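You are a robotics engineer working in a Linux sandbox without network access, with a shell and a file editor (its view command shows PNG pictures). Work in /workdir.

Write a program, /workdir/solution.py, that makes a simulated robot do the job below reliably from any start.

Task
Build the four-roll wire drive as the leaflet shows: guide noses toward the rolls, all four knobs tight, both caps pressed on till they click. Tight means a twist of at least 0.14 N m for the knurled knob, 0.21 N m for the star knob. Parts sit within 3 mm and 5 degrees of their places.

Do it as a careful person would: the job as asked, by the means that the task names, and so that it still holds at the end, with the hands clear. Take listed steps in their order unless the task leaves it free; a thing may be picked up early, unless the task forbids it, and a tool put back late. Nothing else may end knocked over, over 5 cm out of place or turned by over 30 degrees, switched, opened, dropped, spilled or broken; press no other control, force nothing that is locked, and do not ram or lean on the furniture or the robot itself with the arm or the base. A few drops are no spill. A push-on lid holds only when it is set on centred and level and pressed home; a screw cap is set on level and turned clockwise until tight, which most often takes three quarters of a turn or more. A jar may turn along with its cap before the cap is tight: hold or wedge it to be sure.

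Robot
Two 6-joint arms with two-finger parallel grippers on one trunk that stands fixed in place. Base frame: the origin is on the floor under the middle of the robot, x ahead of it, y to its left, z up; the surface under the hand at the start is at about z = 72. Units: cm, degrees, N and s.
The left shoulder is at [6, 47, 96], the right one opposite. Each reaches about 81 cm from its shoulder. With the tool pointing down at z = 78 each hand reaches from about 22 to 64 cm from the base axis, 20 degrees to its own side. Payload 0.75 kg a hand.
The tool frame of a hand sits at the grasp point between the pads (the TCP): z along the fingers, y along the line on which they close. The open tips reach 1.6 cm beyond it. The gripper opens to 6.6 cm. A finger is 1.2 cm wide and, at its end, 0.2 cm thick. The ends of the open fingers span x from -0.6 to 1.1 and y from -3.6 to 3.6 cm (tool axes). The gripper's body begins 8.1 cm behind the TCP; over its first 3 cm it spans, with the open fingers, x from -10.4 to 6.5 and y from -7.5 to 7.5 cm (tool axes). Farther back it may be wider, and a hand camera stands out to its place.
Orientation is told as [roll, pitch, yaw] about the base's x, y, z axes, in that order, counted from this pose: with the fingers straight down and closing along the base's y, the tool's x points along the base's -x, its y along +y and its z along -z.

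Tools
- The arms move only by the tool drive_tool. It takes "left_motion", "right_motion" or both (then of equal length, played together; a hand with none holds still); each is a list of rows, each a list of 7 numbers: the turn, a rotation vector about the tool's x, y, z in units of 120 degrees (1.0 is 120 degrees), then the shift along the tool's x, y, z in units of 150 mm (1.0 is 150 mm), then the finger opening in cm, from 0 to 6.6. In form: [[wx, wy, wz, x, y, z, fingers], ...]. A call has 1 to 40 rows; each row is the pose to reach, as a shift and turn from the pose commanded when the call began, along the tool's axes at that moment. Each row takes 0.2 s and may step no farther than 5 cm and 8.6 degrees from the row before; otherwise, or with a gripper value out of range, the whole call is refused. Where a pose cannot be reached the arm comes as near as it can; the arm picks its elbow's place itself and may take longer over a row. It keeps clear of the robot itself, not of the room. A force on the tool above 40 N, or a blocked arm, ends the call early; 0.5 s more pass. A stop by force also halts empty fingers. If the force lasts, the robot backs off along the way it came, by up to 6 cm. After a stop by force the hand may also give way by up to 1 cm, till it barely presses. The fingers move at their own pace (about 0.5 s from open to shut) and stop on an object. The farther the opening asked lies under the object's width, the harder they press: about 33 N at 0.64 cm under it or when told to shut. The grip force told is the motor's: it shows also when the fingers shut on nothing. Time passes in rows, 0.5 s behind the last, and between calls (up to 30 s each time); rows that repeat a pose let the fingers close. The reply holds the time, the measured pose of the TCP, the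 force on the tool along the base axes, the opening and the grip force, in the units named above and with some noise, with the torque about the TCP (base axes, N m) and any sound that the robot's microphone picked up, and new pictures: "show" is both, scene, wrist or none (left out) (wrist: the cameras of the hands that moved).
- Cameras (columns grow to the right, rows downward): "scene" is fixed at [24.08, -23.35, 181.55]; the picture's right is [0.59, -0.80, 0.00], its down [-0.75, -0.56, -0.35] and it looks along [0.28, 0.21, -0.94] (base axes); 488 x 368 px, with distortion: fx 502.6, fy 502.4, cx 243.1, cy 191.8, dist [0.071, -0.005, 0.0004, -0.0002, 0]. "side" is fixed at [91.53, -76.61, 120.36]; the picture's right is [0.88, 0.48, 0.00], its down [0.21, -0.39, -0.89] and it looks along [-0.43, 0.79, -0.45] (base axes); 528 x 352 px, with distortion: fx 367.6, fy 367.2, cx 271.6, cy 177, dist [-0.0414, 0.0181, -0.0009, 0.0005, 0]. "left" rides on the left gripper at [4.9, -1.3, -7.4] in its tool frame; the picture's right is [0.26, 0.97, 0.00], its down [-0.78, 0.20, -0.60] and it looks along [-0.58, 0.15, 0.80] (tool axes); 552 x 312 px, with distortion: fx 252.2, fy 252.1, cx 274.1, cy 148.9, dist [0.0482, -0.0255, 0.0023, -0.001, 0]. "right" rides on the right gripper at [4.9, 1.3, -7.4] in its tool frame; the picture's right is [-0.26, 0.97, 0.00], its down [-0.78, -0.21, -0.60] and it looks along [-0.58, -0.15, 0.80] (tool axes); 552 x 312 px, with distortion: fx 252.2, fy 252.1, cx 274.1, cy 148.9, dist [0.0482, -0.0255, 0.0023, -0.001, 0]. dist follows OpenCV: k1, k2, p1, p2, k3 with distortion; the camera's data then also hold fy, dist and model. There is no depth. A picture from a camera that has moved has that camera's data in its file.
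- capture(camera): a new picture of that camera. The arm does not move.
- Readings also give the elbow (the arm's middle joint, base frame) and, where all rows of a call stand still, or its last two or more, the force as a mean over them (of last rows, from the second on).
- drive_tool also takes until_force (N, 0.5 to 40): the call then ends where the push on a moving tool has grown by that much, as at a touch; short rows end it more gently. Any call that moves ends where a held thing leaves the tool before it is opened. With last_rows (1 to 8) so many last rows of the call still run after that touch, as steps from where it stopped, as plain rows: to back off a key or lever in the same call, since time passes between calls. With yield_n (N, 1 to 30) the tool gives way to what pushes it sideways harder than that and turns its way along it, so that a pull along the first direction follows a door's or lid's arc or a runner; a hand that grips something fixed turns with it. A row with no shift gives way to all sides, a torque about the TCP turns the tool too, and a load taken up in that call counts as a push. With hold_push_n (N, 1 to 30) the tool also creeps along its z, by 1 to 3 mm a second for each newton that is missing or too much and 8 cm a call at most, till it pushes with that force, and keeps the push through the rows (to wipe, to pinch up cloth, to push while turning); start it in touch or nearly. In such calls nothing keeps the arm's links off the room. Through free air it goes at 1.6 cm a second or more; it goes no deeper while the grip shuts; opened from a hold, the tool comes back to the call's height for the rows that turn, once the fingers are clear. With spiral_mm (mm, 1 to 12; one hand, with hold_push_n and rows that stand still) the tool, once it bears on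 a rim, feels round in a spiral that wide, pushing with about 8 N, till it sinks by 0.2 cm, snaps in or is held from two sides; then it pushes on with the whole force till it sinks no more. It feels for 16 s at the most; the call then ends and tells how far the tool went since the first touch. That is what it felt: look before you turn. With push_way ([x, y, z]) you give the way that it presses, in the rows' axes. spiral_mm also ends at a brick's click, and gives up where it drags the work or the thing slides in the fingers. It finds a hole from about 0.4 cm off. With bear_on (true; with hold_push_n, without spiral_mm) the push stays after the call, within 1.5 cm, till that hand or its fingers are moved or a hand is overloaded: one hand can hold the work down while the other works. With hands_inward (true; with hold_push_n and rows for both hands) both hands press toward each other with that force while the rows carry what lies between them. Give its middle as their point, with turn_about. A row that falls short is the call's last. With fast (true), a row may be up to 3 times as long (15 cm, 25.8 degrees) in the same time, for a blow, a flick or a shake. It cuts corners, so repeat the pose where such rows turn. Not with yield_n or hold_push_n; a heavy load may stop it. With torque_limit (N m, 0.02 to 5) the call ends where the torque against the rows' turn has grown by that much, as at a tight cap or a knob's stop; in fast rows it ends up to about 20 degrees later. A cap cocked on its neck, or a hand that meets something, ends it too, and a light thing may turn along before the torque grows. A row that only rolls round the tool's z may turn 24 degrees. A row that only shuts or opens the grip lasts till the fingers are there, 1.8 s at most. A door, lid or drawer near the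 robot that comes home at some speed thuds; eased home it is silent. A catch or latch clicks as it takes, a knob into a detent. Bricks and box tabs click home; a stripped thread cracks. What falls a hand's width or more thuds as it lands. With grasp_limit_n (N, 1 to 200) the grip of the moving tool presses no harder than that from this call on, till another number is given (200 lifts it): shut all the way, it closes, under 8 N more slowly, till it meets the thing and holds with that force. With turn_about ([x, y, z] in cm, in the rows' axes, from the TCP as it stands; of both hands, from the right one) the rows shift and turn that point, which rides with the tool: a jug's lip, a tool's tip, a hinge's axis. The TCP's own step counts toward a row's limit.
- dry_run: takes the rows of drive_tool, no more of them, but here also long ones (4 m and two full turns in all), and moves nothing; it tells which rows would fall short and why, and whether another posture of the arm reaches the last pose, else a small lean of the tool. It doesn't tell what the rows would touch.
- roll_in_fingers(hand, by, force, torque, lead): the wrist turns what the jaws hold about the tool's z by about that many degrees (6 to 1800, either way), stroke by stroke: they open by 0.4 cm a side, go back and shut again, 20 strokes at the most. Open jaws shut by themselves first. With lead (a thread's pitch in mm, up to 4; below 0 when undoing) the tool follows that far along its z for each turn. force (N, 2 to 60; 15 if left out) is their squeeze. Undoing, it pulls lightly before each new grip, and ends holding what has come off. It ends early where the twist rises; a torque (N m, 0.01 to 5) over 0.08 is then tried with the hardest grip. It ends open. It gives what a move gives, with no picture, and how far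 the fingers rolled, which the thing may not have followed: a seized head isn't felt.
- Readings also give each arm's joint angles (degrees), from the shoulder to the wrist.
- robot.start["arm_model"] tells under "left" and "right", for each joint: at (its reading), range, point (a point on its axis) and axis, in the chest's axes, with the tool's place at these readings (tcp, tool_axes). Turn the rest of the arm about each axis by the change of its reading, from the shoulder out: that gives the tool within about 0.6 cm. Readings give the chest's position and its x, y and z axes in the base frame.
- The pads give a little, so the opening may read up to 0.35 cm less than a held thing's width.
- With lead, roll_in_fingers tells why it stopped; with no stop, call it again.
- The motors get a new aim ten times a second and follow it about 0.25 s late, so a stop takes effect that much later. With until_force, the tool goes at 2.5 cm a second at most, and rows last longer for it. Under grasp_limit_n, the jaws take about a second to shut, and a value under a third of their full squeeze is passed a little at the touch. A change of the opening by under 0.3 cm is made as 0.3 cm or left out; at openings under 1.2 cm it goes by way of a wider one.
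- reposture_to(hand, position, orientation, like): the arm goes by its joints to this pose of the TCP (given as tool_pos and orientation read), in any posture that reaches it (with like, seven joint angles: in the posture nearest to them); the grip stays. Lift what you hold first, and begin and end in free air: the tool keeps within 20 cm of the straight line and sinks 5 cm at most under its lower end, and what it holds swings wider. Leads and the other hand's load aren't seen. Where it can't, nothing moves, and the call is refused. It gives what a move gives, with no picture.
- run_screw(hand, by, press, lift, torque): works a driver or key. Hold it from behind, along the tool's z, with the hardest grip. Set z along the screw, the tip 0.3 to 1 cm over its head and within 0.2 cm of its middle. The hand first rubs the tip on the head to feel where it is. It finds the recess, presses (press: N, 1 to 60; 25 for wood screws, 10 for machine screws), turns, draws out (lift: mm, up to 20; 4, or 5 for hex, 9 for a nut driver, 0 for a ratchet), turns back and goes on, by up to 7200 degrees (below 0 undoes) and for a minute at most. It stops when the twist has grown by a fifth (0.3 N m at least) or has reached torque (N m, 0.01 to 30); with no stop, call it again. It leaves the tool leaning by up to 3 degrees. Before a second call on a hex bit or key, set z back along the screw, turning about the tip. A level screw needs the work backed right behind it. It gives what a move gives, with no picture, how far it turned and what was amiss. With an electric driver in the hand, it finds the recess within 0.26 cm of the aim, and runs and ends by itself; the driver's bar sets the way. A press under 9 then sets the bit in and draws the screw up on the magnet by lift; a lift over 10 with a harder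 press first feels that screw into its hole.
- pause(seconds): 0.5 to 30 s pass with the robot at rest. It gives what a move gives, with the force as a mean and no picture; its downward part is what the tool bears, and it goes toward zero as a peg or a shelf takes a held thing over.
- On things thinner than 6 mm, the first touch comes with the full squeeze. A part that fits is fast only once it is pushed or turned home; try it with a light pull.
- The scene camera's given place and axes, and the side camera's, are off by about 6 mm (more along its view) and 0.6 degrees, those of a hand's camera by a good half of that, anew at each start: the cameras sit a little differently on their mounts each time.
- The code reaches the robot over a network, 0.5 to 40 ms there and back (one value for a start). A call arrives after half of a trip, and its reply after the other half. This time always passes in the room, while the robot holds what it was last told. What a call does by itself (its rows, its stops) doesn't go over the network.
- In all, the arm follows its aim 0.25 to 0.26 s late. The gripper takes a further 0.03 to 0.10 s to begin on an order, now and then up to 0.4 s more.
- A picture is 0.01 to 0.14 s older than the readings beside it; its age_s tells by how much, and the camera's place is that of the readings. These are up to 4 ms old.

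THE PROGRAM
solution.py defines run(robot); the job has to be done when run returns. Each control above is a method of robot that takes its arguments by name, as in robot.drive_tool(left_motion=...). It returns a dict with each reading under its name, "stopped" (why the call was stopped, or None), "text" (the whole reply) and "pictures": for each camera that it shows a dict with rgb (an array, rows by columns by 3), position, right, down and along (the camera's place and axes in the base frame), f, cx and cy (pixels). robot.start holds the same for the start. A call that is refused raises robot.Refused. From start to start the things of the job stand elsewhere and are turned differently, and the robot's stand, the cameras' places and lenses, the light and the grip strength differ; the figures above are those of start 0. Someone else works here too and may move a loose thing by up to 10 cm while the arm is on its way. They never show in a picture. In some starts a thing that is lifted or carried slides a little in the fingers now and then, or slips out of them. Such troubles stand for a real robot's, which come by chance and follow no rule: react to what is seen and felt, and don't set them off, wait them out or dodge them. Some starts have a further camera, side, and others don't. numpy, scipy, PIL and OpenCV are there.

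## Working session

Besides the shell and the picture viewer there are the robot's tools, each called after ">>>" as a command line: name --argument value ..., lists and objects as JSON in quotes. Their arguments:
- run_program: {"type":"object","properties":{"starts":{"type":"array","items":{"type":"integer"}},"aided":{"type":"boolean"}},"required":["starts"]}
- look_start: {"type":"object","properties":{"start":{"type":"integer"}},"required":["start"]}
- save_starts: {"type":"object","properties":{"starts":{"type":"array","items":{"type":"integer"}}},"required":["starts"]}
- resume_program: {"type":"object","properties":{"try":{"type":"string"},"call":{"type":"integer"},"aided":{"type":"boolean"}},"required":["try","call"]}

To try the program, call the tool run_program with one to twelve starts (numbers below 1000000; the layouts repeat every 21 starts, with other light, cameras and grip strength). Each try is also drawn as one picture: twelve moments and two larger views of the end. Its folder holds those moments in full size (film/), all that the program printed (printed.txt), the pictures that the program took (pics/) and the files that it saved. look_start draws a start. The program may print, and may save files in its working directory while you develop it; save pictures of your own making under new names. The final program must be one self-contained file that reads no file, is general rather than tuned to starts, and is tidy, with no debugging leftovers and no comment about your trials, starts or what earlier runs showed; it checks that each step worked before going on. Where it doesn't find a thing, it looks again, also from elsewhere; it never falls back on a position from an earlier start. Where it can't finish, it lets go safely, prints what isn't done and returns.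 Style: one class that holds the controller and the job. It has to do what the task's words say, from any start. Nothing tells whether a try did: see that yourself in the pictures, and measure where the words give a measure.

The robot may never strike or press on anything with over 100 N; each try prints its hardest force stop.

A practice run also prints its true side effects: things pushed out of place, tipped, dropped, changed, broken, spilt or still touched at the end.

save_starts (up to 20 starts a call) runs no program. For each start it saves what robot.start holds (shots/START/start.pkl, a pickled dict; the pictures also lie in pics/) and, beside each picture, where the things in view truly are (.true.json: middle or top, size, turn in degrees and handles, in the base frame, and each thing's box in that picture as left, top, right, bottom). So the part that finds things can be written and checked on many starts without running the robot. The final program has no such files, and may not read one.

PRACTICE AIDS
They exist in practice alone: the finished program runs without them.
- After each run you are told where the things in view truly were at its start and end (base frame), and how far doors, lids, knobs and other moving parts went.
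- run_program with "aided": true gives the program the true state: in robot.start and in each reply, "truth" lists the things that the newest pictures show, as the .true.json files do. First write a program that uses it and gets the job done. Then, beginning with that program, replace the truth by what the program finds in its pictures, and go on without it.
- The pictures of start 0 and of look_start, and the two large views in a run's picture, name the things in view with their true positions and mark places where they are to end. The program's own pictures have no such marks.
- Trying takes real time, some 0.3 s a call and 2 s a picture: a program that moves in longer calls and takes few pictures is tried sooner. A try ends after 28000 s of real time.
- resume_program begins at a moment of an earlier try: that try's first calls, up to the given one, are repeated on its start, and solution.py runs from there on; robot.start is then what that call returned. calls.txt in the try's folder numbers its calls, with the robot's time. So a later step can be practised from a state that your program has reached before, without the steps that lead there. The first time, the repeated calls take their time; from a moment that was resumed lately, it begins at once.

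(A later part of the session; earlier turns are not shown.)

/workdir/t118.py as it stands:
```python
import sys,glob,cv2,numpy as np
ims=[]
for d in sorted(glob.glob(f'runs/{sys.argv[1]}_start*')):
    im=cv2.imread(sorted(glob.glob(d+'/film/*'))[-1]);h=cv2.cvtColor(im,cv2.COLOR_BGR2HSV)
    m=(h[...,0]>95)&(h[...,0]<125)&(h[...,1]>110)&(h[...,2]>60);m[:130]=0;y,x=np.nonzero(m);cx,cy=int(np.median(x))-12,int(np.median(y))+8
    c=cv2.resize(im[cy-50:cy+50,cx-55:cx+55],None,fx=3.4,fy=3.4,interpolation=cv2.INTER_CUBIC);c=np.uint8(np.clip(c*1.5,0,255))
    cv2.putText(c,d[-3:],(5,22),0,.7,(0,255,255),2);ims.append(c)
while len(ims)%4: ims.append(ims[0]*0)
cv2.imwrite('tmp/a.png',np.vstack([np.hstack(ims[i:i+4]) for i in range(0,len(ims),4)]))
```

View /workdir/tmp/a.png

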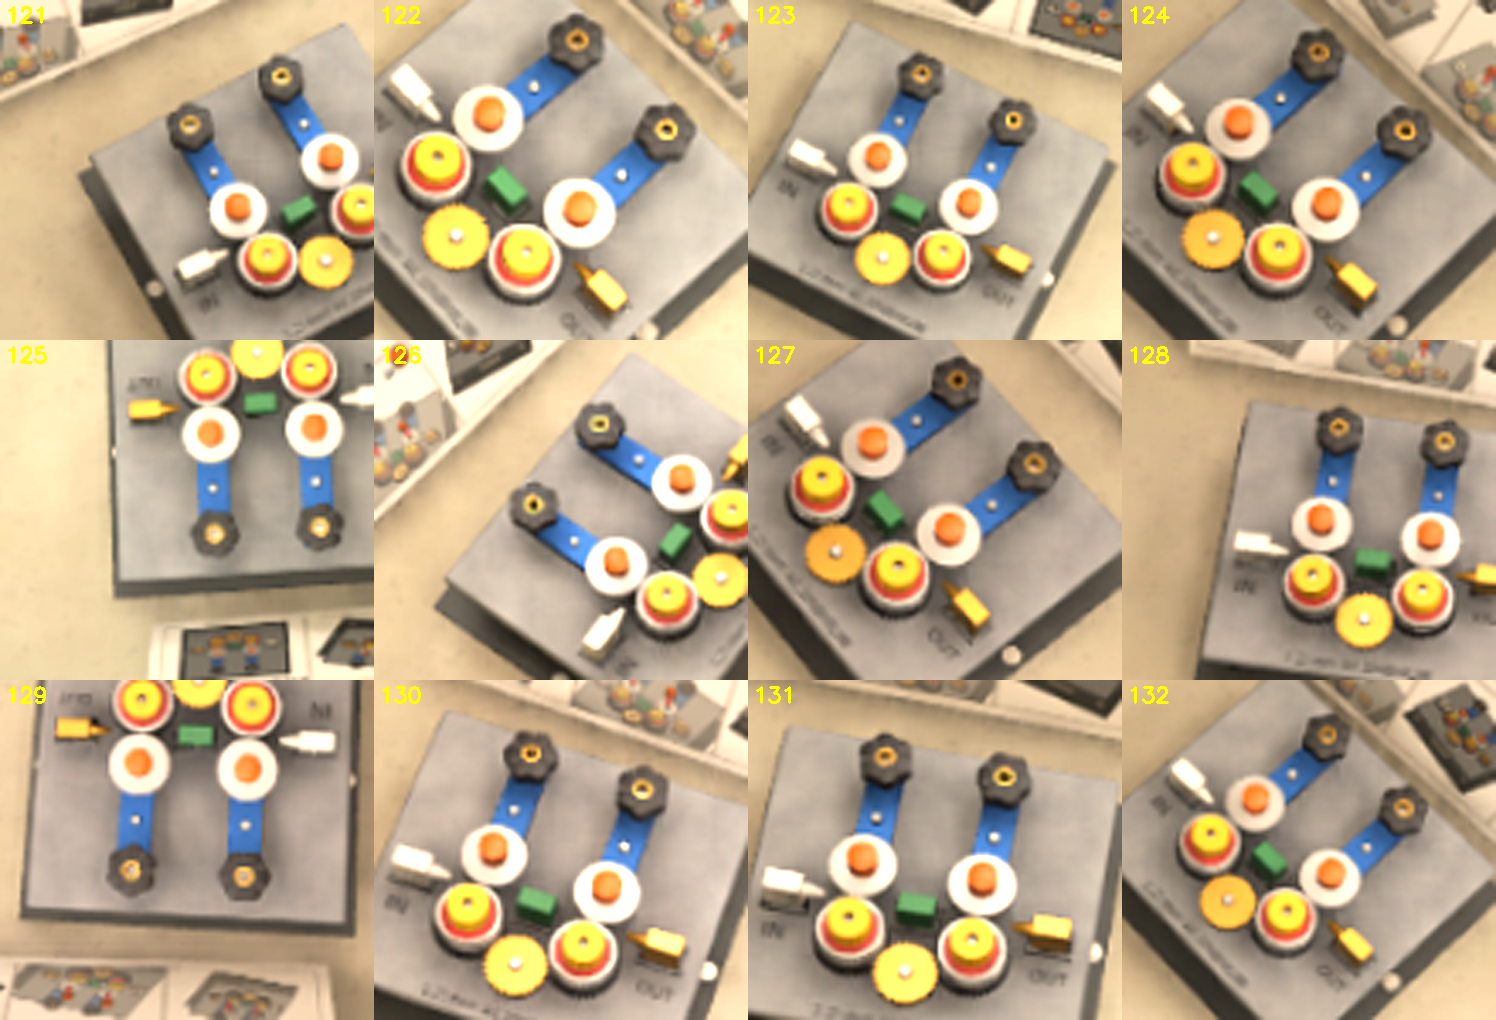

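>>> run_program --starts '[133,134,135,136,137,138,139,140,141,142,143,144]' --aided false

```text
start 133: the program ran to its end; ended at 3079 s after 1101 calls; force stops 0; side effects: none; picture: runs/043_start133/film.png
truly, at the start (base frame, cm): motor pinion middle [48.0, 14.2, 72.5], turned -55.0 degrees; inlet wire guide middle [41.6, 24.5, 73.3], turned -65.0 degrees; middle wire guide middle [62.6, 31.1, 73.3], turned -67.0 degrees; outlet wire guide middle [68.8, 31.4, 73.3], turned -116.0 degrees; drive gear middle [55.2, 9.7, 72.5], turned -91.0 degrees; drive roll middle [41.1, 17.4, 72.6], turned -102.0 degrees; pressure arm middle [39.0, -7.8, 73.5], turned -88.0 degrees; pressure roll middle [37.2, -26.2, 72.6], turned -102.0 degrees; drive gear middle [62.6, 14.4, 72.5], turned -89.0 degrees; drive roll middle [55.8, 22.5, 72.6], turned -91.0 degrees; pressure arm middle [56.2, -19.5, 73.5], turned -98.0 degrees; pressure roll middle [50.6, -29.7, 72.6], turned -69.0 degrees; knurled knob middle [64.2, 22.1, 72.7], turned -81.0 degrees; star knob middle [63.0, -24.7, 73.0], turned -81.0 degrees; axle cap middle [57.6, -28.5, 72.7], turned -83.0 degrees; knurled knob middle [54.1, 34.6, 72.7], turned -81.0 degrees
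truly, at the end (base frame, cm): motor pinion middle [50.2, -4.5, 78.0], turned 27.0 degrees; inlet wire guide middle [54.0, 2.8, 78.8], turned -89.0 degrees; middle wire guide middle [54.0, -4.5, 78.8], turned 90.0 degrees; outlet wire guide middle [54.0, -11.9, 78.8], turned -90.0 degrees; drive gear middle [52.0, -8.1, 78.0], turned -63.0 degrees; drive roll middle [52.0, -8.1, 79.1], turned -93.0 degrees; pressure arm middle [59.5, -8.1, 79.0], turned -92.0 degrees; pressure roll middle [56.1, -7.9, 79.1], turned 128.0 degrees; drive gear middle [52.0, -0.9, 78.0], turned -175.0 degrees; drive roll middle [52.0, -0.9, 79.1], turned 128.0 degrees; pressure arm middle [59.5, -0.9, 79.0], turned -90.0 degrees; pressure roll middle [56.0, -0.9, 79.1], turned -174.0 degrees; knurled knob middle [52.0, -0.9, 80.5], turned -104.0 degrees; star knob middle [62.8, -8.1, 79.5], turned -146.0 degrees; axle cap middle [56.0, -0.9, 80.5], turned -147.0 degrees; knurled knob middle [52.0, -8.1, 80.5], turned 141.0 degrees
drive roll: it slipped out of the fingers
pressure arm: it did not go onto its place
The wire drive is built.

start 134: the program ran to its end; ended at 2890 s after 1020 calls; force stops 0; side effects: none; picture: runs/043_start134/film.png
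truly, at the start (base frame, cm): motor pinion middle [36.7, 10.7, 72.5], turned -78.0 degrees; inlet wire guide middle [60.7, 31.3, 73.3], turned -85.0 degrees; middle wire guide middle [65.4, 16.5, 73.3], turned -63.0 degrees; outlet wire guide middle [65.6, 30.5, 73.3], turned -86.0 degrees; drive gear middle [42.7, 4.9, 72.5], turned -87.0 degrees; drive roll middle [37.0, 17.8, 72.6], turned -112.0 degrees; pressure arm middle [36.9, -7.7, 73.5], turned -106.0 degrees; pressure roll middle [47.1, -26.7, 72.6], turned -106.0 degrees; drive gear middle [56.7, 10.3, 72.5], turned -106.0 degrees; drive roll middle [45.5, 17.6, 72.6], turned -63.0 degrees; pressure arm middle [60.5, -23.3, 73.5], turned -93.0 degrees; pressure roll middle [54.8, -29.8, 72.6], turned -92.0 degrees; knurled knob middle [55.3, 16.5, 72.7], turned -53.0 degrees; star knob middle [62.9, -28.8, 73.0], turned -84.0 degrees; axle cap middle [61.6, -34.5, 72.7], turned -104.0 degrees; knurled knob middle [71.4, 28.8, 72.7], turned -51.0 degrees
truly, at the end (base frame, cm): motor pinion middle [50.2, -4.5, 78.0], turned -153.0 degrees; inlet wire guide middle [54.0, 2.9, 78.8], turned -91.0 degrees; middle wire guide middle [54.0, -4.5, 78.8], turned 90.0 degrees; outlet wire guide middle [54.0, -11.9, 78.8], turned -90.0 degrees; drive gear middle [51.9, -0.9, 78.0], turned 159.0 degrees; drive roll middle [51.9, -0.9, 79.1], turned 143.0 degrees; pressure arm middle [59.5, -8.1, 79.0], turned -89.0 degrees; pressure roll middle [56.0, -0.9, 79.1], turned 145.0 degrees; drive gear middle [51.9, -8.1, 78.0], turned -71.0 degrees; drive roll middle [52.0, -8.1, 79.1], turned -32.0 degrees; pressure arm middle [59.5, -0.9, 79.0], turned -89.0 degrees; pressure roll middle [56.0, -8.1, 79.1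], turned -111.0 degrees; knurled knob middle [52.0, -0.9, 80.5], turned -62.0 degrees; star knob middle [62.8, -0.9, 79.5], turned -137.0 degrees; axle cap middle [56.0, -8.1, 80.5], turned -84.0 degrees; knurled knob middle [52.0, -8.1, 80.5], turned -43.0 degrees
The wire drive is built.

start 135: the program ran to its end; ended at 2799 s after 915 calls; force stops 0; side effects: none; picture: runs/043_start135/film.png
truly, at the start (base frame, cm): motor pinion middle [42.8, 8.3, 72.5], turned -58.0 degrees; inlet wire guide middle [48.5, 27.8, 73.3], turned -100.0 degrees; middle wire guide middle [58.8, 30.3, 73.3], turned -102.0 degrees; outlet wire guide middle [49.5, 33.1, 73.3], turned -55.0 degrees; drive gear middle [53.1, 12.0, 72.5], turned -89.0 degrees; drive roll middle [45.1, 18.7, 72.6], turned -69.0 degrees; pressure arm middle [45.2, -22.6, 73.5], turned -83.0 degrees; pressure roll middle [43.2, -14.7, 72.6], turned -103.0 degrees; drive gear middle [61.9, 13.6, 72.5], turned -123.0 degrees; drive roll middle [51.9, 20.7, 72.6], turned -104.0 degrees; pressure arm middle [59.0, -19.6, 73.5], turned -97.0 degrees; pressure roll middle [51.1, -29.4, 72.6], turned -79.0 degrees; knurled knob middle [57.4, 22.6, 72.7], turned -71.0 degrees; star knob middle [66.4, -29.0, 73.0], turned -68.0 degrees; axle cap middle [44.8, -38.0, 72.7], turned -62.0 degrees; knurled knob middle [62.8, 27.1, 72.7], turned -73.0 degrees
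truly, at the end (base frame, cm): motor pinion middle [50.2, -4.5, 78.0], turned -90.0 degrees; inlet wire guide middle [54.0, 2.9, 78.8], turned -89.0 degrees; middle wire guide middle [54.0, -4.5, 78.8], turned 90.0 degrees; outlet wire guide middle [54.0, -11.9, 78.8], turned -90.0 degrees; drive gear middle [52.0, -8.1, 78.0], turned -78.0 degrees; drive roll middle [52.0, -8.1, 79.1], turned 164.0 degrees; pressure arm middle [59.5, -8.1, 79.0], turned -90.0 degrees; pressure roll middle [56.0, -8.1, 79.1], turned -119.0 degrees; drive gear middle [51.9, -0.9, 78.0], turned -172.0 degrees; drive roll middle [51.9, -0.9, 79.1], turned 138.0 degrees; pressure arm middle [59.5, -0.9, 79.0], turned -90.0 degrees; pressure roll middle [56.0, -0.9, 79.1], turned 19.0 degrees; knurled knob middle [52.0, -8.1, 80.5], turned -155.0 degrees; star knob middle [62.8, -8.1, 79.5], turned -68.0 degrees; axle cap middle [56.0, -8.1, 80.5], turned 60.0 degrees; knurled knob middle [52.0, -0.9, 80.5], turned -88.0 degrees
drive roll: it is not seen between the fingers
drive roll: it is not where it was seen
pressure roll: it slipped out of the fingers
The wire drive is built.

start 136: the program ran to its end; ended at 2770 s after 928 calls; force stops 0; side effects: none; picture: runs/043_start136/film.png
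truly, at the start (base frame, cm): motor pinion middle [40.6, 8.1, 72.5], turned -126.0 degrees; inlet wire guide middle [52.9, 29.5, 73.3], turned -105.0 degrees; middle wire guide middle [59.0, 30.6, 73.3], turned -101.0 degrees; outlet wire guide middle [66.1, 29.8, 73.3], turned -105.0 degrees; drive gear middle [49.7, 12.3, 72.5], turned -93.0 degrees; drive roll middle [44.7, 19.5, 72.6], turned -75.0 degrees; pressure arm middle [49.8, -23.6, 73.5], turned -70.0 degrees; pressure roll middle [40.7, -29.0, 72.6], turned -121.0 degrees; drive gear middle [58.2, 13.0, 72.5], turned -92.0 degrees; drive roll middle [55.9, 22.1, 72.6], turned -71.0 degrees; pressure arm middle [61.5, -18.6, 73.5], turned -90.0 degrees; pressure roll middle [42.3, -14.9, 72.6], turned -99.0 degrees; knurled knob middle [66.7, 21.3, 72.7], turned -108.0 degrees; star knob middle [61.4, -27.4, 73.0], turned -68.0 degrees; axle cap middle [46.1, -31.6, 72.7], turned -84.0 degrees; knurled knob middle [46.9, 29.7, 72.7], turned -118.0 degrees
truly, at the end (base frame, cm): motor pinion middle [50.2, -4.5, 78.0], turned -148.0 degrees; inlet wire guide middle [54.0, 2.9, 78.8], turned -91.0 degrees; middle wire guide middle [54.0, -4.5, 78.8], turned -90.0 degrees; outlet wire guide middle [54.0, -11.8, 78.8], turned -90.0 degrees; drive gear middle [52.0, -0.9, 78.0], turned -61.0 degrees; drive roll middle [52.0, -0.9, 79.1], turned 28.0 degrees; pressure arm middle [59.5, -8.1, 79.0], turned -90.0 degrees; pressure roll middle [56.0, -1.0, 79.1], turned 130.0 degrees; drive gear middle [52.0, -8.1, 78.0], turned -85.0 degrees; drive roll middle [52.0, -8.1, 79.1], turned -46.0 degrees; pressure arm middle [59.5, -0.9, 79.0], turned -89.0 degrees; pressure roll middle [56.0, -8.1,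 79.1], turned -165.0 degrees; knurled knob middle [52.0, -8.1, 80.5], turned -107.0 degrees; star knob middle [62.8, -0.9, 79.5], turned -142.0 degrees; axle cap middle [56.0, -8.1, 80.5], turned -164.0 degrees; knurled knob middle [52.0, -0.9, 80.5], turned -38.0 degrees
The wire drive is built.

start 137: the program ran to its end; ended at 2979 s after 1049 calls; force stops 0; side effects: none; picture: runs/043_start137/film.png
truly, at the start (base frame, cm): motor pinion middle [42.0, 12.3, 72.5], turned -91.0 degrees; inlet wire guide middle [39.6, 23.7, 73.3], turned -98.0 degrees; middle wire guide middle [48.3, 28.5, 73.3], turned -118.0 degrees; outlet wire guide middle [59.9, 27.5, 73.3], turned -88.0 degrees; drive gear middle [51.6, 10.1, 72.5], turned -90.0 degrees; drive roll middle [35.9, 15.8, 72.6], turned -94.0 degrees; pressure arm middle [39.8, -12.4, 73.5], turned -103.0 degrees; pressure roll middle [41.0, -27.0, 72.6], turned -90.0 degrees; drive gear middle [61.6, 14.3, 72.5], turned -90.0 degrees; drive roll middle [53.3, 21.3, 72.6], turned -100.0 degrees; pressure arm middle [61.4, -19.0, 73.5], turned -86.0 degrees; pressure roll middle [53.7, -25.9, 72.6], turned -89.0 degrees; knurled knob middle [62.6, 21.5, 72.7], turned -67.0 degrees; star knob middle [67.1, -24.5, 73.0], turned -71.0 degrees; axle cap middle [61.7, -33.3, 72.7], turned -70.0 degrees; knurled knob middle [61.9, 34.5, 72.7], turned -54.0 degrees
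truly, at the end (base frame, cm): motor pinion middle [50.2, -4.5, 78.0], turned 34.0 degrees; inlet wire guide middle [54.0, 2.9, 78.8], turned -90.0 degrees; middle wire guide middle [54.0, -4.5, 78.8], turned -90.0 degrees; outlet wire guide middle [54.0, -11.9, 78.8], turned -90.0 degrees; drive gear middle [51.9, -8.1, 78.0], turned -87.0 degrees; drive roll middle [51.9, -0.9, 79.1], turned -5.0 degrees; pressure arm middle [59.5, -8.1, 79.0], turned -90.0 degrees; pressure roll middle [56.0, -8.2, 79.1], turned 138.0 degrees; drive gear middle [51.9, -0.9, 78.0], turned -125.0 degrees; drive roll middle [51.9, -8.1, 79.1], turned -70.0 degrees; pressure arm middle [59.5, -0.9, 79.0], turned -90.0 degrees; pressure roll middle [56.1, -0.9, 79.1], turned 167.0 degrees; knurled knob middle [52.0, -0.9, 80.5], turned -87.0 degrees; star knob middle [62.8, -8.1, 79.5], turned -73.0 degrees; axle cap middle [56.0, -8.2, 80.5], turned -42.0 degrees; knurled knob middle [52.0, -8.1, 80.5], turned -13.0 degrees
star knob: it slipped out of the fingers
The wire drive is built.

start 138: the program ran to its end; ended at 2893 s after 998 calls; force stops 0; side effects: none; picture: runs/043_start138/film.png
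truly, at the start (base frame, cm): motor pinion middle [43.7, 4.9, 72.5], turned -63.0 degrees; inlet wire guide middle [62.0, 21.7, 73.3], turned -76.0 degrees; middle wire guide middle [52.3, 32.0, 73.3], turned -99.0 degrees; outlet wire guide middle [68.3, 22.5, 73.3], turned -59.0 degrees; drive gear middle [51.1, 11.3, 72.5], turned -95.0 degrees; drive roll middle [37.4, 15.1, 72.6], turned -113.0 degrees; pressure arm middle [62.5, -17.2, 73.5], turned -89.0 degrees; pressure roll middle [48.6, -29.0, 72.6], turned -66.0 degrees; drive gear middle [64.0, 14.7, 72.5], turned -64.0 degrees; drive roll middle [48.3, 18.9, 72.6], turned -96.0 degrees; pressure arm middle [58.8, -23.1, 73.5], turned -98.0 degrees; pressure roll middle [56.0, -29.5, 72.6], turned -86.0 degrees; knurled knob middle [54.9, 16.9, 72.7], turned -101.0 degrees; star knob middle [64.6, -28.4, 73.0], turned -89.0 degrees; axle cap middle [50.1, -22.5, 72.7], turned -108.0 degrees; knurled knob middle [63.6, 36.5, 72.7], turned -74.0 degrees
truly, at the end (base frame, cm): motor pinion middle [50.2, -4.5, 78.0], turned -90.0 degrees; inlet wire guide middle [54.0, 2.8, 78.8], turned -90.0 degrees; middle wire guide middle [54.0, -4.5, 78.8], turned -90.0 degrees; outlet wire guide middle [54.0, -11.9, 78.8], turned -90.0 degrees; drive gear middle [52.0, -8.1, 78.0], turned -97.0 degrees; drive roll middle [51.9, -8.1, 79.1], turned -71.0 degrees; pressure arm middle [59.5, -0.9, 79.0], turned -89.0 degrees; pressure roll middle [56.0, -8.2, 79.1], turned 176.0 degrees; drive gear middle [51.9, -0.9, 78.0], turned -133.0 degrees; drive roll middle [51.9, -0.9, 79.1], turned 137.0 degrees; pressure arm middle [59.5, -8.1, 79.0], turned -89.0 degrees; pressure roll middle [56.0, -1.0, 79.1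], turned -172.0 degrees; knurled knob middle [52.0, -8.1, 80.5], turned 168.0 degrees; star knob middle [62.8, -0.9, 79.5], turned -136.0 degrees; axle cap middle [56.0, -1.0, 80.5], turned 162.0 degrees; knurled knob middle [52.0, -0.9, 80.5], turned -113.0 degrees
The wire drive is built.

start 139: the program ran to its end; ended at 2874 s after 967 calls; force stops 0; side effects: none; picture: runs/043_start139/film.png
truly, at the start (base frame, cm): motor pinion middle [36.5, 9.4, 72.5], turned -120.0 degrees; inlet wire guide middle [57.3, 18.7, 73.3], turned -120.0 degrees; middle wire guide middle [69.1, 26.6, 73.3], turned -83.0 degrees; outlet wire guide middle [54.5, 33.0, 73.3], turned -69.0 degrees; drive gear middle [53.1, 10.0, 72.5], turned -87.0 degrees; drive roll middle [45.5, 12.0, 72.6], turned -74.0 degrees; pressure arm middle [50.1, -25.9, 73.5], turned -81.0 degrees; pressure roll middle [39.1, -24.3, 72.6], turned -101.0 degrees; drive gear middle [62.7, 11.4, 72.5], turned -87.0 degrees; drive roll middle [45.9, 23.1, 72.6], turned -57.0 degrees; pressure arm middle [58.1, -20.1, 73.5], turned -98.0 degrees; pressure roll middle [43.2, -15.0, 72.6], turned -74.0 degrees; knurled knob middle [62.0, 20.8, 72.7], turned -96.0 degrees; star knob middle [63.1, -29.3, 73.0], turned -88.0 degrees; axle cap middle [62.9, -36.9, 72.7], turned -72.0 degrees; knurled knob middle [65.1, 37.6, 72.7], turned -109.0 degrees
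truly, at the end (base frame, cm): motor pinion middle [50.2, -4.5, 78.0], turned -152.0 degrees; inlet wire guide middle [54.0, 2.9, 78.8], turned -90.0 degrees; middle wire guide middle [54.0, -4.5, 78.8], turned -90.0 degrees; outlet wire guide middle [54.0, -11.8, 78.8], turned -90.0 degrees; drive gear middle [51.9, -8.1, 78.0], turned -54.0 degrees; drive roll middle [52.0, -0.9, 79.1], turned 42.0 degrees; pressure arm middle [59.5, -8.1, 79.0], turned -89.0 degrees; pressure roll middle [56.0, -0.9, 79.1], turned -8.0 degrees; drive gear middle [52.0, -0.9, 78.0], turned -115.0 degrees; drive roll middle [51.9, -8.1, 79.1], turned 45.0 degrees; pressure arm middle [59.5, -0.9, 79.0], turned -89.0 degrees; pressure roll middle [56.1, -8.1, 79.1], turned -89.0 degrees; knurled knob middle [52.0, -0.9, 80.5], turned -117.0 degrees; star knob middle [62.8, -8.1, 79.5], turned -64.0 degrees; axle cap middle [56.1, -8.2, 80.5], turned -45.0 degrees; knurled knob middle [52.0, -8.1, 80.5], turned -90.0 degrees
drive roll: it is not seen between the fingers
drive roll: it is not where it was seen
The wire drive is built.

start 140: the program ran to its end; ended at 2923 s after 980 calls; force stops 0; side effects: none; picture: runs/043_start140/film.png
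truly, at the start (base frame, cm): motor pinion middle [39.1, 2.4, 72.5], turned -117.0 degrees; inlet wire guide middle [64.1, 29.2, 73.3], turned -101.0 degrees; middle wire guide middle [57.6, 29.5, 73.3], turned -109.0 degrees; outlet wire guide middle [73.4, 29.3, 73.3], turned -82.0 degrees; drive gear middle [47.3, 12.1, 72.5], turned -113.0 degrees; drive roll middle [45.2, 23.4, 72.6], turned -87.0 degrees; pressure arm middle [40.9, -13.2, 73.5], turned -115.0 degrees; pressure roll middle [44.5, -31.0, 72.6], turned -76.0 degrees; drive gear middle [63.7, 14.7, 72.5], turned -75.0 degrees; drive roll middle [55.9, 20.0, 72.6], turned -87.0 degrees; pressure arm middle [64.2, -17.3, 73.5], turned -90.0 degrees; pressure roll middle [53.5, -29.4, 72.6], turned -111.0 degrees; knurled knob middle [54.9, 12.1, 72.7], turned -86.0 degrees; star knob middle [71.5, -28.0, 73.0], turned -88.0 degrees; axle cap middle [45.3, -22.4, 72.7], turned -82.0 degrees; knurled knob middle [60.1, 25.2, 72.7], turned -82.0 degrees
truly, at the end (base frame, cm): motor pinion middle [50.2, -4.5, 78.0], turned -150.0 degrees; inlet wire guide middle [54.0, 2.9, 78.8], turned -92.0 degrees; middle wire guide middle [54.0, -4.5, 78.8], turned -90.0 degrees; outlet wire guide middle [54.0, -11.8, 78.8], turned -90.0 degrees; drive gear middle [52.0, -8.1, 78.0], turned -89.0 degrees; drive roll middle [52.0, -0.9, 79.1], turned 142.0 degrees; pressure arm middle [59.5, -8.1, 79.0], turned -91.0 degrees; pressure roll middle [56.0, -8.0, 79.1], turned 2.0 degrees; drive gear middle [52.0, -0.9, 78.0], turned -161.0 degrees; drive roll middle [52.0, -8.1, 79.1], turned -148.0 degrees; pressure arm middle [59.5, -0.9, 79.0], turned -89.0 degrees; pressure roll middle [56.0, -1.0,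 79.1], turned -7.0 degrees; knurled knob middle [52.0, -8.1, 80.5], turned -46.0 degrees; star knob middle [62.8, -8.1, 79.5], turned -98.0 degrees; axle cap middle [56.0, -8.0, 80.5], turned 14.0 degrees; knurled knob middle [52.0, -0.9, 80.5], turned -106.0 degrees
The wire drive is built.

start 141: the program ran to its end; ended at 3226 s after 1118 calls; force stops 0; side effects: none; picture: runs/043_start141/film.png
truly, at the start (base frame, cm): motor pinion middle [42.8, 14.2, 72.5], turned -55.0 degrees; inlet wire guide middle [41.6, 33.7, 73.3], turned -96.0 degrees; middle wire guide middle [49.1, 32.8, 73.3], turned -80.0 degrees; outlet wire guide middle [54.6, 42.5, 73.3], turned -95.0 degrees; drive gear middle [54.0, 19.2, 72.5], turned -79.0 degrees; drive roll middle [41.8, 26.4, 72.6], turned -68.0 degrees; pressure arm middle [48.9, -9.5, 73.5], turned -64.0 degrees; pressure roll middle [39.6, -17.5, 72.6], turned -93.0 degrees; drive gear middle [61.8, 20.1, 72.5], turned -101.0 degrees; drive roll middle [55.0, 31.1, 72.6], turned -104.0 degrees; pressure arm middle [67.8, -11.6, 73.5], turned -85.0 degrees; pressure roll middle [51.0, -19.8, 72.6], turned -92.0 degrees; knurled knob middle [62.5, 31.9, 72.7], turned -93.0 degrees; star knob middle [65.5, -18.4, 73.0], turned -76.0 degrees; axle cap middle [44.4, -22.6, 72.7], turned -70.0 degrees; knurled knob middle [49.1, 48.1, 72.7], turned -116.0 degrees
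truly, at the end (base frame, cm): motor pinion middle [50.2, 5.5, 78.0], turned -30.0 degrees; inlet wire guide middle [54.0, 12.8, 78.8], turned -90.0 degrees; middle wire guide middle [54.0, 5.5, 78.8], turned -90.0 degrees; outlet wire guide middle [54.0, -1.8, 78.8], turned -90.0 degrees; drive gear middle [52.0, 9.1, 78.0], turned -77.0 degrees; drive roll middle [52.0, 1.9, 79.1], turned -13.0 degrees; pressure arm middle [59.5, 9.1, 79.0], turned -91.0 degrees; pressure roll middle [56.0, 9.2, 79.1], turned -15.0 degrees; drive gear middle [52.0, 1.9, 78.0], turned -73.0 degrees; drive roll middle [52.0, 9.1, 79.1], turned -143.0 degrees; pressure arm middle [59.5, 1.9, 79.0], turned -89.0 degrees; pressure roll middle [56.0, 1.8, 79.1], turned -39.0 degrees; knurled knob middle [52.0, 1.9, 80.5], turned -124.0 degrees; star knob middle [62.8, 9.1, 79.5], turned -158.0 degrees; axle cap middle [56.0, 1.8, 80.5], turned -151.0 degrees; knurled knob middle [52.0, 9.1, 80.5], turned -162.0 degrees
pressure arm: it did not go onto its place
pressure roll: it slipped out of the fingers
axle cap: it is not seen between the fingers
axle cap: it is not where it was seen
The wire drive is built.

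start 142: the program ran to its end; ended at 2859 s after 977 calls; force stops 0; side effects: none; picture: runs/043_start142/film.png
truly, at the start (base frame, cm): motor pinion middle [38.9, 7.0, 72.5], turned -121.0 degrees; inlet wire guide middle [40.1, 23.2, 73.3], turned -124.0 degrees; middle wire guide middle [53.0, 23.6, 73.3], turned -90.0 degrees; outlet wire guide middle [63.8, 26.2, 73.3], turned -122.0 degrees; drive gear middle [53.7, 15.8, 72.5], turned -97.0 degrees; drive roll middle [47.4, 9.2, 72.6], turned -72.0 degrees; pressure arm middle [47.4, -18.8, 73.5], turned -99.0 degrees; pressure roll middle [48.4, -28.0, 72.6], turned -117.0 degrees; drive gear middle [62.2, 14.9, 72.5], turned -87.0 degrees; drive roll middle [47.4, 16.1, 72.6], turned -101.0 degrees; pressure arm middle [60.8, -19.7, 73.5], turned -96.0 degrees; pressure roll middle [56.3, -29.1, 72.6], turned -103.0 degrees; knurled knob middle [65.9, 21.2, 72.7], turned -74.0 degrees; star knob middle [62.3, -28.3, 73.0], turned -103.0 degrees; axle cap middle [42.0, -36.2, 72.7], turned -60.0 degrees; knurled knob middle [48.4, 35.0, 72.7], turned -108.0 degrees
truly, at the end (base frame, cm): motor pinion middle [50.2, -4.5, 78.0], turned -149.0 degrees; inlet wire guide middle [54.0, 2.9, 78.8], turned -90.0 degrees; middle wire guide middle [54.0, -4.5, 78.8], turned 90.0 degrees; outlet wire guide middle [54.0, -11.8, 78.8], turned -89.0 degrees; drive gear middle [52.0, -8.1, 78.0], turned -93.0 degrees; drive roll middle [52.0, -8.1, 79.1], turned -107.0 degrees; pressure arm middle [59.5, -8.0, 79.0], turned -90.0 degrees; pressure roll middle [56.0, -0.8, 79.1], turned -21.0 degrees; drive gear middle [52.0, -0.9, 78.0], turned -136.0 degrees; drive roll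 middle [51.9, -0.9, 79.1], turned 145.0 degrees; pressure arm middle [59.5, -0.8, 79.0], turned -92.0 degrees; pressure roll middle [56.0, -8.0, 79.1], turned -35.0 degrees; knurled knob middle [52.0, -8.1, 80.5], turned -135.0 degrees; star knob middle [62.8, -0.9, 79.5], turned -47.0 degrees; axle cap middle [56.1, -8.1, 80.5], turned 55.0 degrees; knurled knob middle [52.0, -0.9, 80.5], turned 123.0 degrees
drive roll: it is not where it was seen
The wire drive is built.

start 143: the program ran to its end; ended at 2850 s after 1012 calls; force stops 0; side effects: none; picture: runs/043_start143/film.png
truly, at the start (base frame, cm): motor pinion middle [44.1, 13.0, 72.5], turned -87.0 degrees; inlet wire guide middle [46.4, 18.8, 73.3], turned -88.0 degrees; middle wire guide middle [45.1, 27.4, 73.3], turned -98.0 degrees; outlet wire guide middle [61.3, 28.4, 73.3], turned -66.0 degrees; drive gear middle [43.2, 1.2, 72.5], turned -111.0 degrees; drive roll middle [41.7, 19.5, 72.6], turned -86.0 degrees; pressure arm middle [49.1, -19.7, 73.5], turned -120.0 degrees; pressure roll middle [38.9, -22.3, 72.6], turned -114.0 degrees; drive gear middle [57.0, 12.1, 72.5], turned -88.0 degrees; drive roll middle [55.3, 19.0, 72.6], turned -93.0 degrees; pressure arm middle [60.1, -18.4, 73.5], turned -87.0 degrees; pressure roll middle [56.0, -27.8, 72.6], turned -119.0 degrees; knurled knob middle [63.1, 18.8, 72.7], turned -123.0 degrees; star knob middle [64.4, -24.2, 73.0], turned -91.0 degrees; axle cap middle [47.0, -28.9, 72.7], turned -86.0 degrees; knurled knob middle [51.7, 35.1, 72.7], turned -60.0 degrees
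truly, at the end (base frame, cm): motor pinion middle [50.2, -4.5, 78.0], turned 26.0 degrees; inlet wire guide middle [54.0, 2.9, 78.8], turned -90.0 degrees; middle wire guide middle [54.0, -4.5, 78.8], turned -90.0 degrees; outlet wire guide middle [54.0, -11.9, 78.8], turned -90.0 degrees; drive gear middle [52.0, -0.9, 78.0], turned 159.0 degrees; drive roll middle [51.9, -8.1, 79.1], turned -125.0 degrees; pressure arm middle [59.5, -8.1, 79.0], turned -90.0 degrees; pressure roll middle [56.0, -0.9, 79.1], turned 125.0 degrees; drive gear middle [52.0, -8.1, 78.0], turned -112.0 degrees; drive roll middle [51.9, -0.9, 79.1], turned -116.0 degrees; pressure arm middle [59.5, -0.9, 79.0], turned -91.0 degrees; pressure roll middle [56.0, -8.1, 79.1], turned 120.0 degrees; knurled knob middle [52.0, -0.9, 80.5], turned -156.0 degrees; star knob middle [62.8, -8.1, 79.5], turned -128.0 degrees; axle cap middle [56.0, -8.1, 80.5], turned -151.0 degrees; knurled knob middle [52.0, -8.1, 80.5], turned 180.0 degrees
The wire drive is built.

start 144: the program ran to its end; ended at 2810 s after 918 calls; force stops 0; side effects: none; picture: runs/043_start144/film.png
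truly, at the start (base frame, cm): motor pinion middle [34.8, 2.4, 72.5], turned -94.0 degrees; inlet wire guide middle [37.6, 19.4, 73.3], turned -85.0 degrees; middle wire guide middle [51.4, 22.5, 73.3], turned -78.0 degrees; outlet wire guide middle [55.8, 22.3, 73.3], turned -124.0 degrees; drive gear middle [53.3, 15.0, 72.5], turned -82.0 degrees; drive roll middle [40.7, 11.4, 72.6], turned -108.0 degrees; pressure arm middle [36.7, -13.5, 73.5], turned -110.0 degrees; pressure roll middle [48.5, -28.7, 72.6], turned -92.0 degrees; drive gear middle [60.7, 13.4, 72.5], turned -89.0 degrees; drive roll middle [47.1, 9.2, 72.6], turned -95.0 degrees; pressure arm middle [62.1, -20.4, 73.5], turned -91.0 degrees; pressure roll middle [55.4, -29.0, 72.6], turned -82.0 degrees; knurled knob middle [61.6, 25.3, 72.7], turned -87.0 degrees; star knob middle [71.1, -19.3, 73.0], turned -117.0 degrees; axle cap middle [44.7, -35.2, 72.7], turned -119.0 degrees; knurled knob middle [57.3, 32.2, 72.7], turned -73.0 degrees
truly, at the end (base frame, cm): motor pinion middle [50.2, -4.5, 78.0], turned -143.0 degrees; inlet wire guide middle [54.0, 2.8, 78.8], turned -90.0 degrees; middle wire guide middle [54.0, -4.5, 78.8], turned 90.0 degrees; outlet wire guide middle [54.0, -11.9, 78.8], turned -90.0 degrees; drive gear middle [52.0, -8.1, 78.0], turned -92.0 degrees; drive roll middle [51.9, -0.9, 79.1], turned -29.0 degrees; pressure arm middle [59.5, -8.0, 79.0], turned -91.0 degrees; pressure roll middle [56.0, -8.0, 79.1], turned -19.0 degrees; drive gear middle [52.0, -0.9, 78.0], turned -165.0 degrees; drive roll middle [52.0, -8.1, 79.1], turned -57.0 degrees; pressure arm middle [59.5, -0.9, 79.0], turned -91.0 degrees; pressure roll middle [56.0, -0.8, 79.1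], turned 14.0 degrees; knurled knob middle [52.0, -0.9, 80.5], turned -122.0 degrees; star knob middle [62.8, -8.1, 79.5], turned -162.0 degrees; axle cap middle [56.0, -8.0, 80.5], turned 161.0 degrees; knurled knob middle [52.0, -8.1, 80.5], turned 167.0 degrees
drive gear: it is not seen between the fingers
drive gear: it is not where it was seen
The wire drive is built.
```

```bash
cd /workdir && sed -i 's/cx,cy=int(np.median(x))-12,int(np.median(y))+8/g=(h[...,0]>50)\&(h[...,0]<85)\&(h[...,1]>90)\&(h[...,2]>50);g[:max(int(np.median(y))-45,0)]=0;g[int(np.median(y))+45:]=0;g[:,:int(np.median(x))-45]=0;g[:,int(np.median(x))+45:]=0;gy,gx=np.nonzero(g);cx,cy=int(.4*x.mean()+.6*np.median(gx)),int(.4*y.mean()+.6*np.median(gy))/; s/m\[:130\]=0;//' t118.py && python t118.py 043; for k in "slipped" "not go onto" "not seen between\|not where"; do echo "$k: $(cat runs/04[23]_*/printed.txt | grep -c "$k") lines in $(grep -l "$k" runs/04[23]_*/printed.txt | wc -l) tries"; done; cat runs/04[23]_*/printed.txt | sed 's/.*: //' | sort | uniq -c; md5sum solution.py old/final_b.py runs/043_start144/solution.py; grep -n "open(\|say(\|truth\|pickle\|import os" solution.py; grep -n "^class\|^def run" solution.py; tail -5 solution.py
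```

```text
slipped: 10 lines in 7 tries
not go onto: 8 lines in 6 tries
not seen between\|not where: 13 lines in 7 tries
     24 The wire drive is built.
      8 it did not go onto its place
      6 it is not seen between the fingers
      7 it is not where it was seen
     10 it slipped out of the fingers
a9d666637fba86ab45048178a0d2d450  solution.py
a9d666637fba86ab45048178a0d2d450  old/final_b.py
a9d666637fba86ab45048178a0d2d450  runs/043_start144/solution.py
916:class WireDrive:
2110:def run(robot):
        print(f'Not done: {left}' if left else 'The wire drive is built.')


def run(robot):
    WireDrive(robot).build()
```

View /workdir/tmp/a.png

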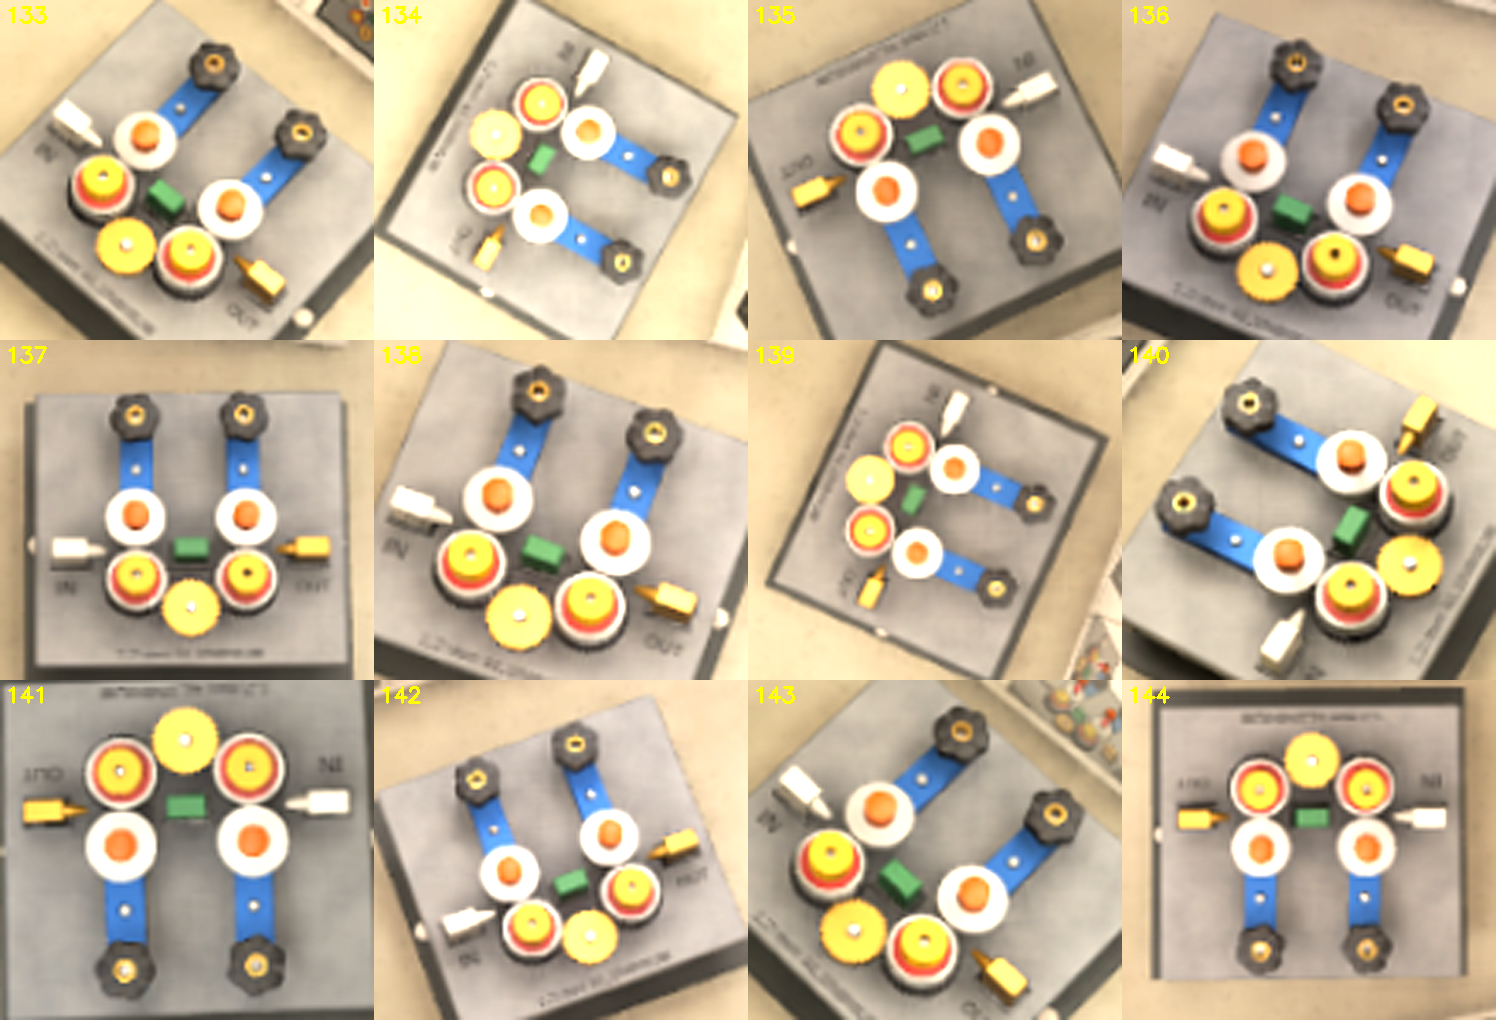

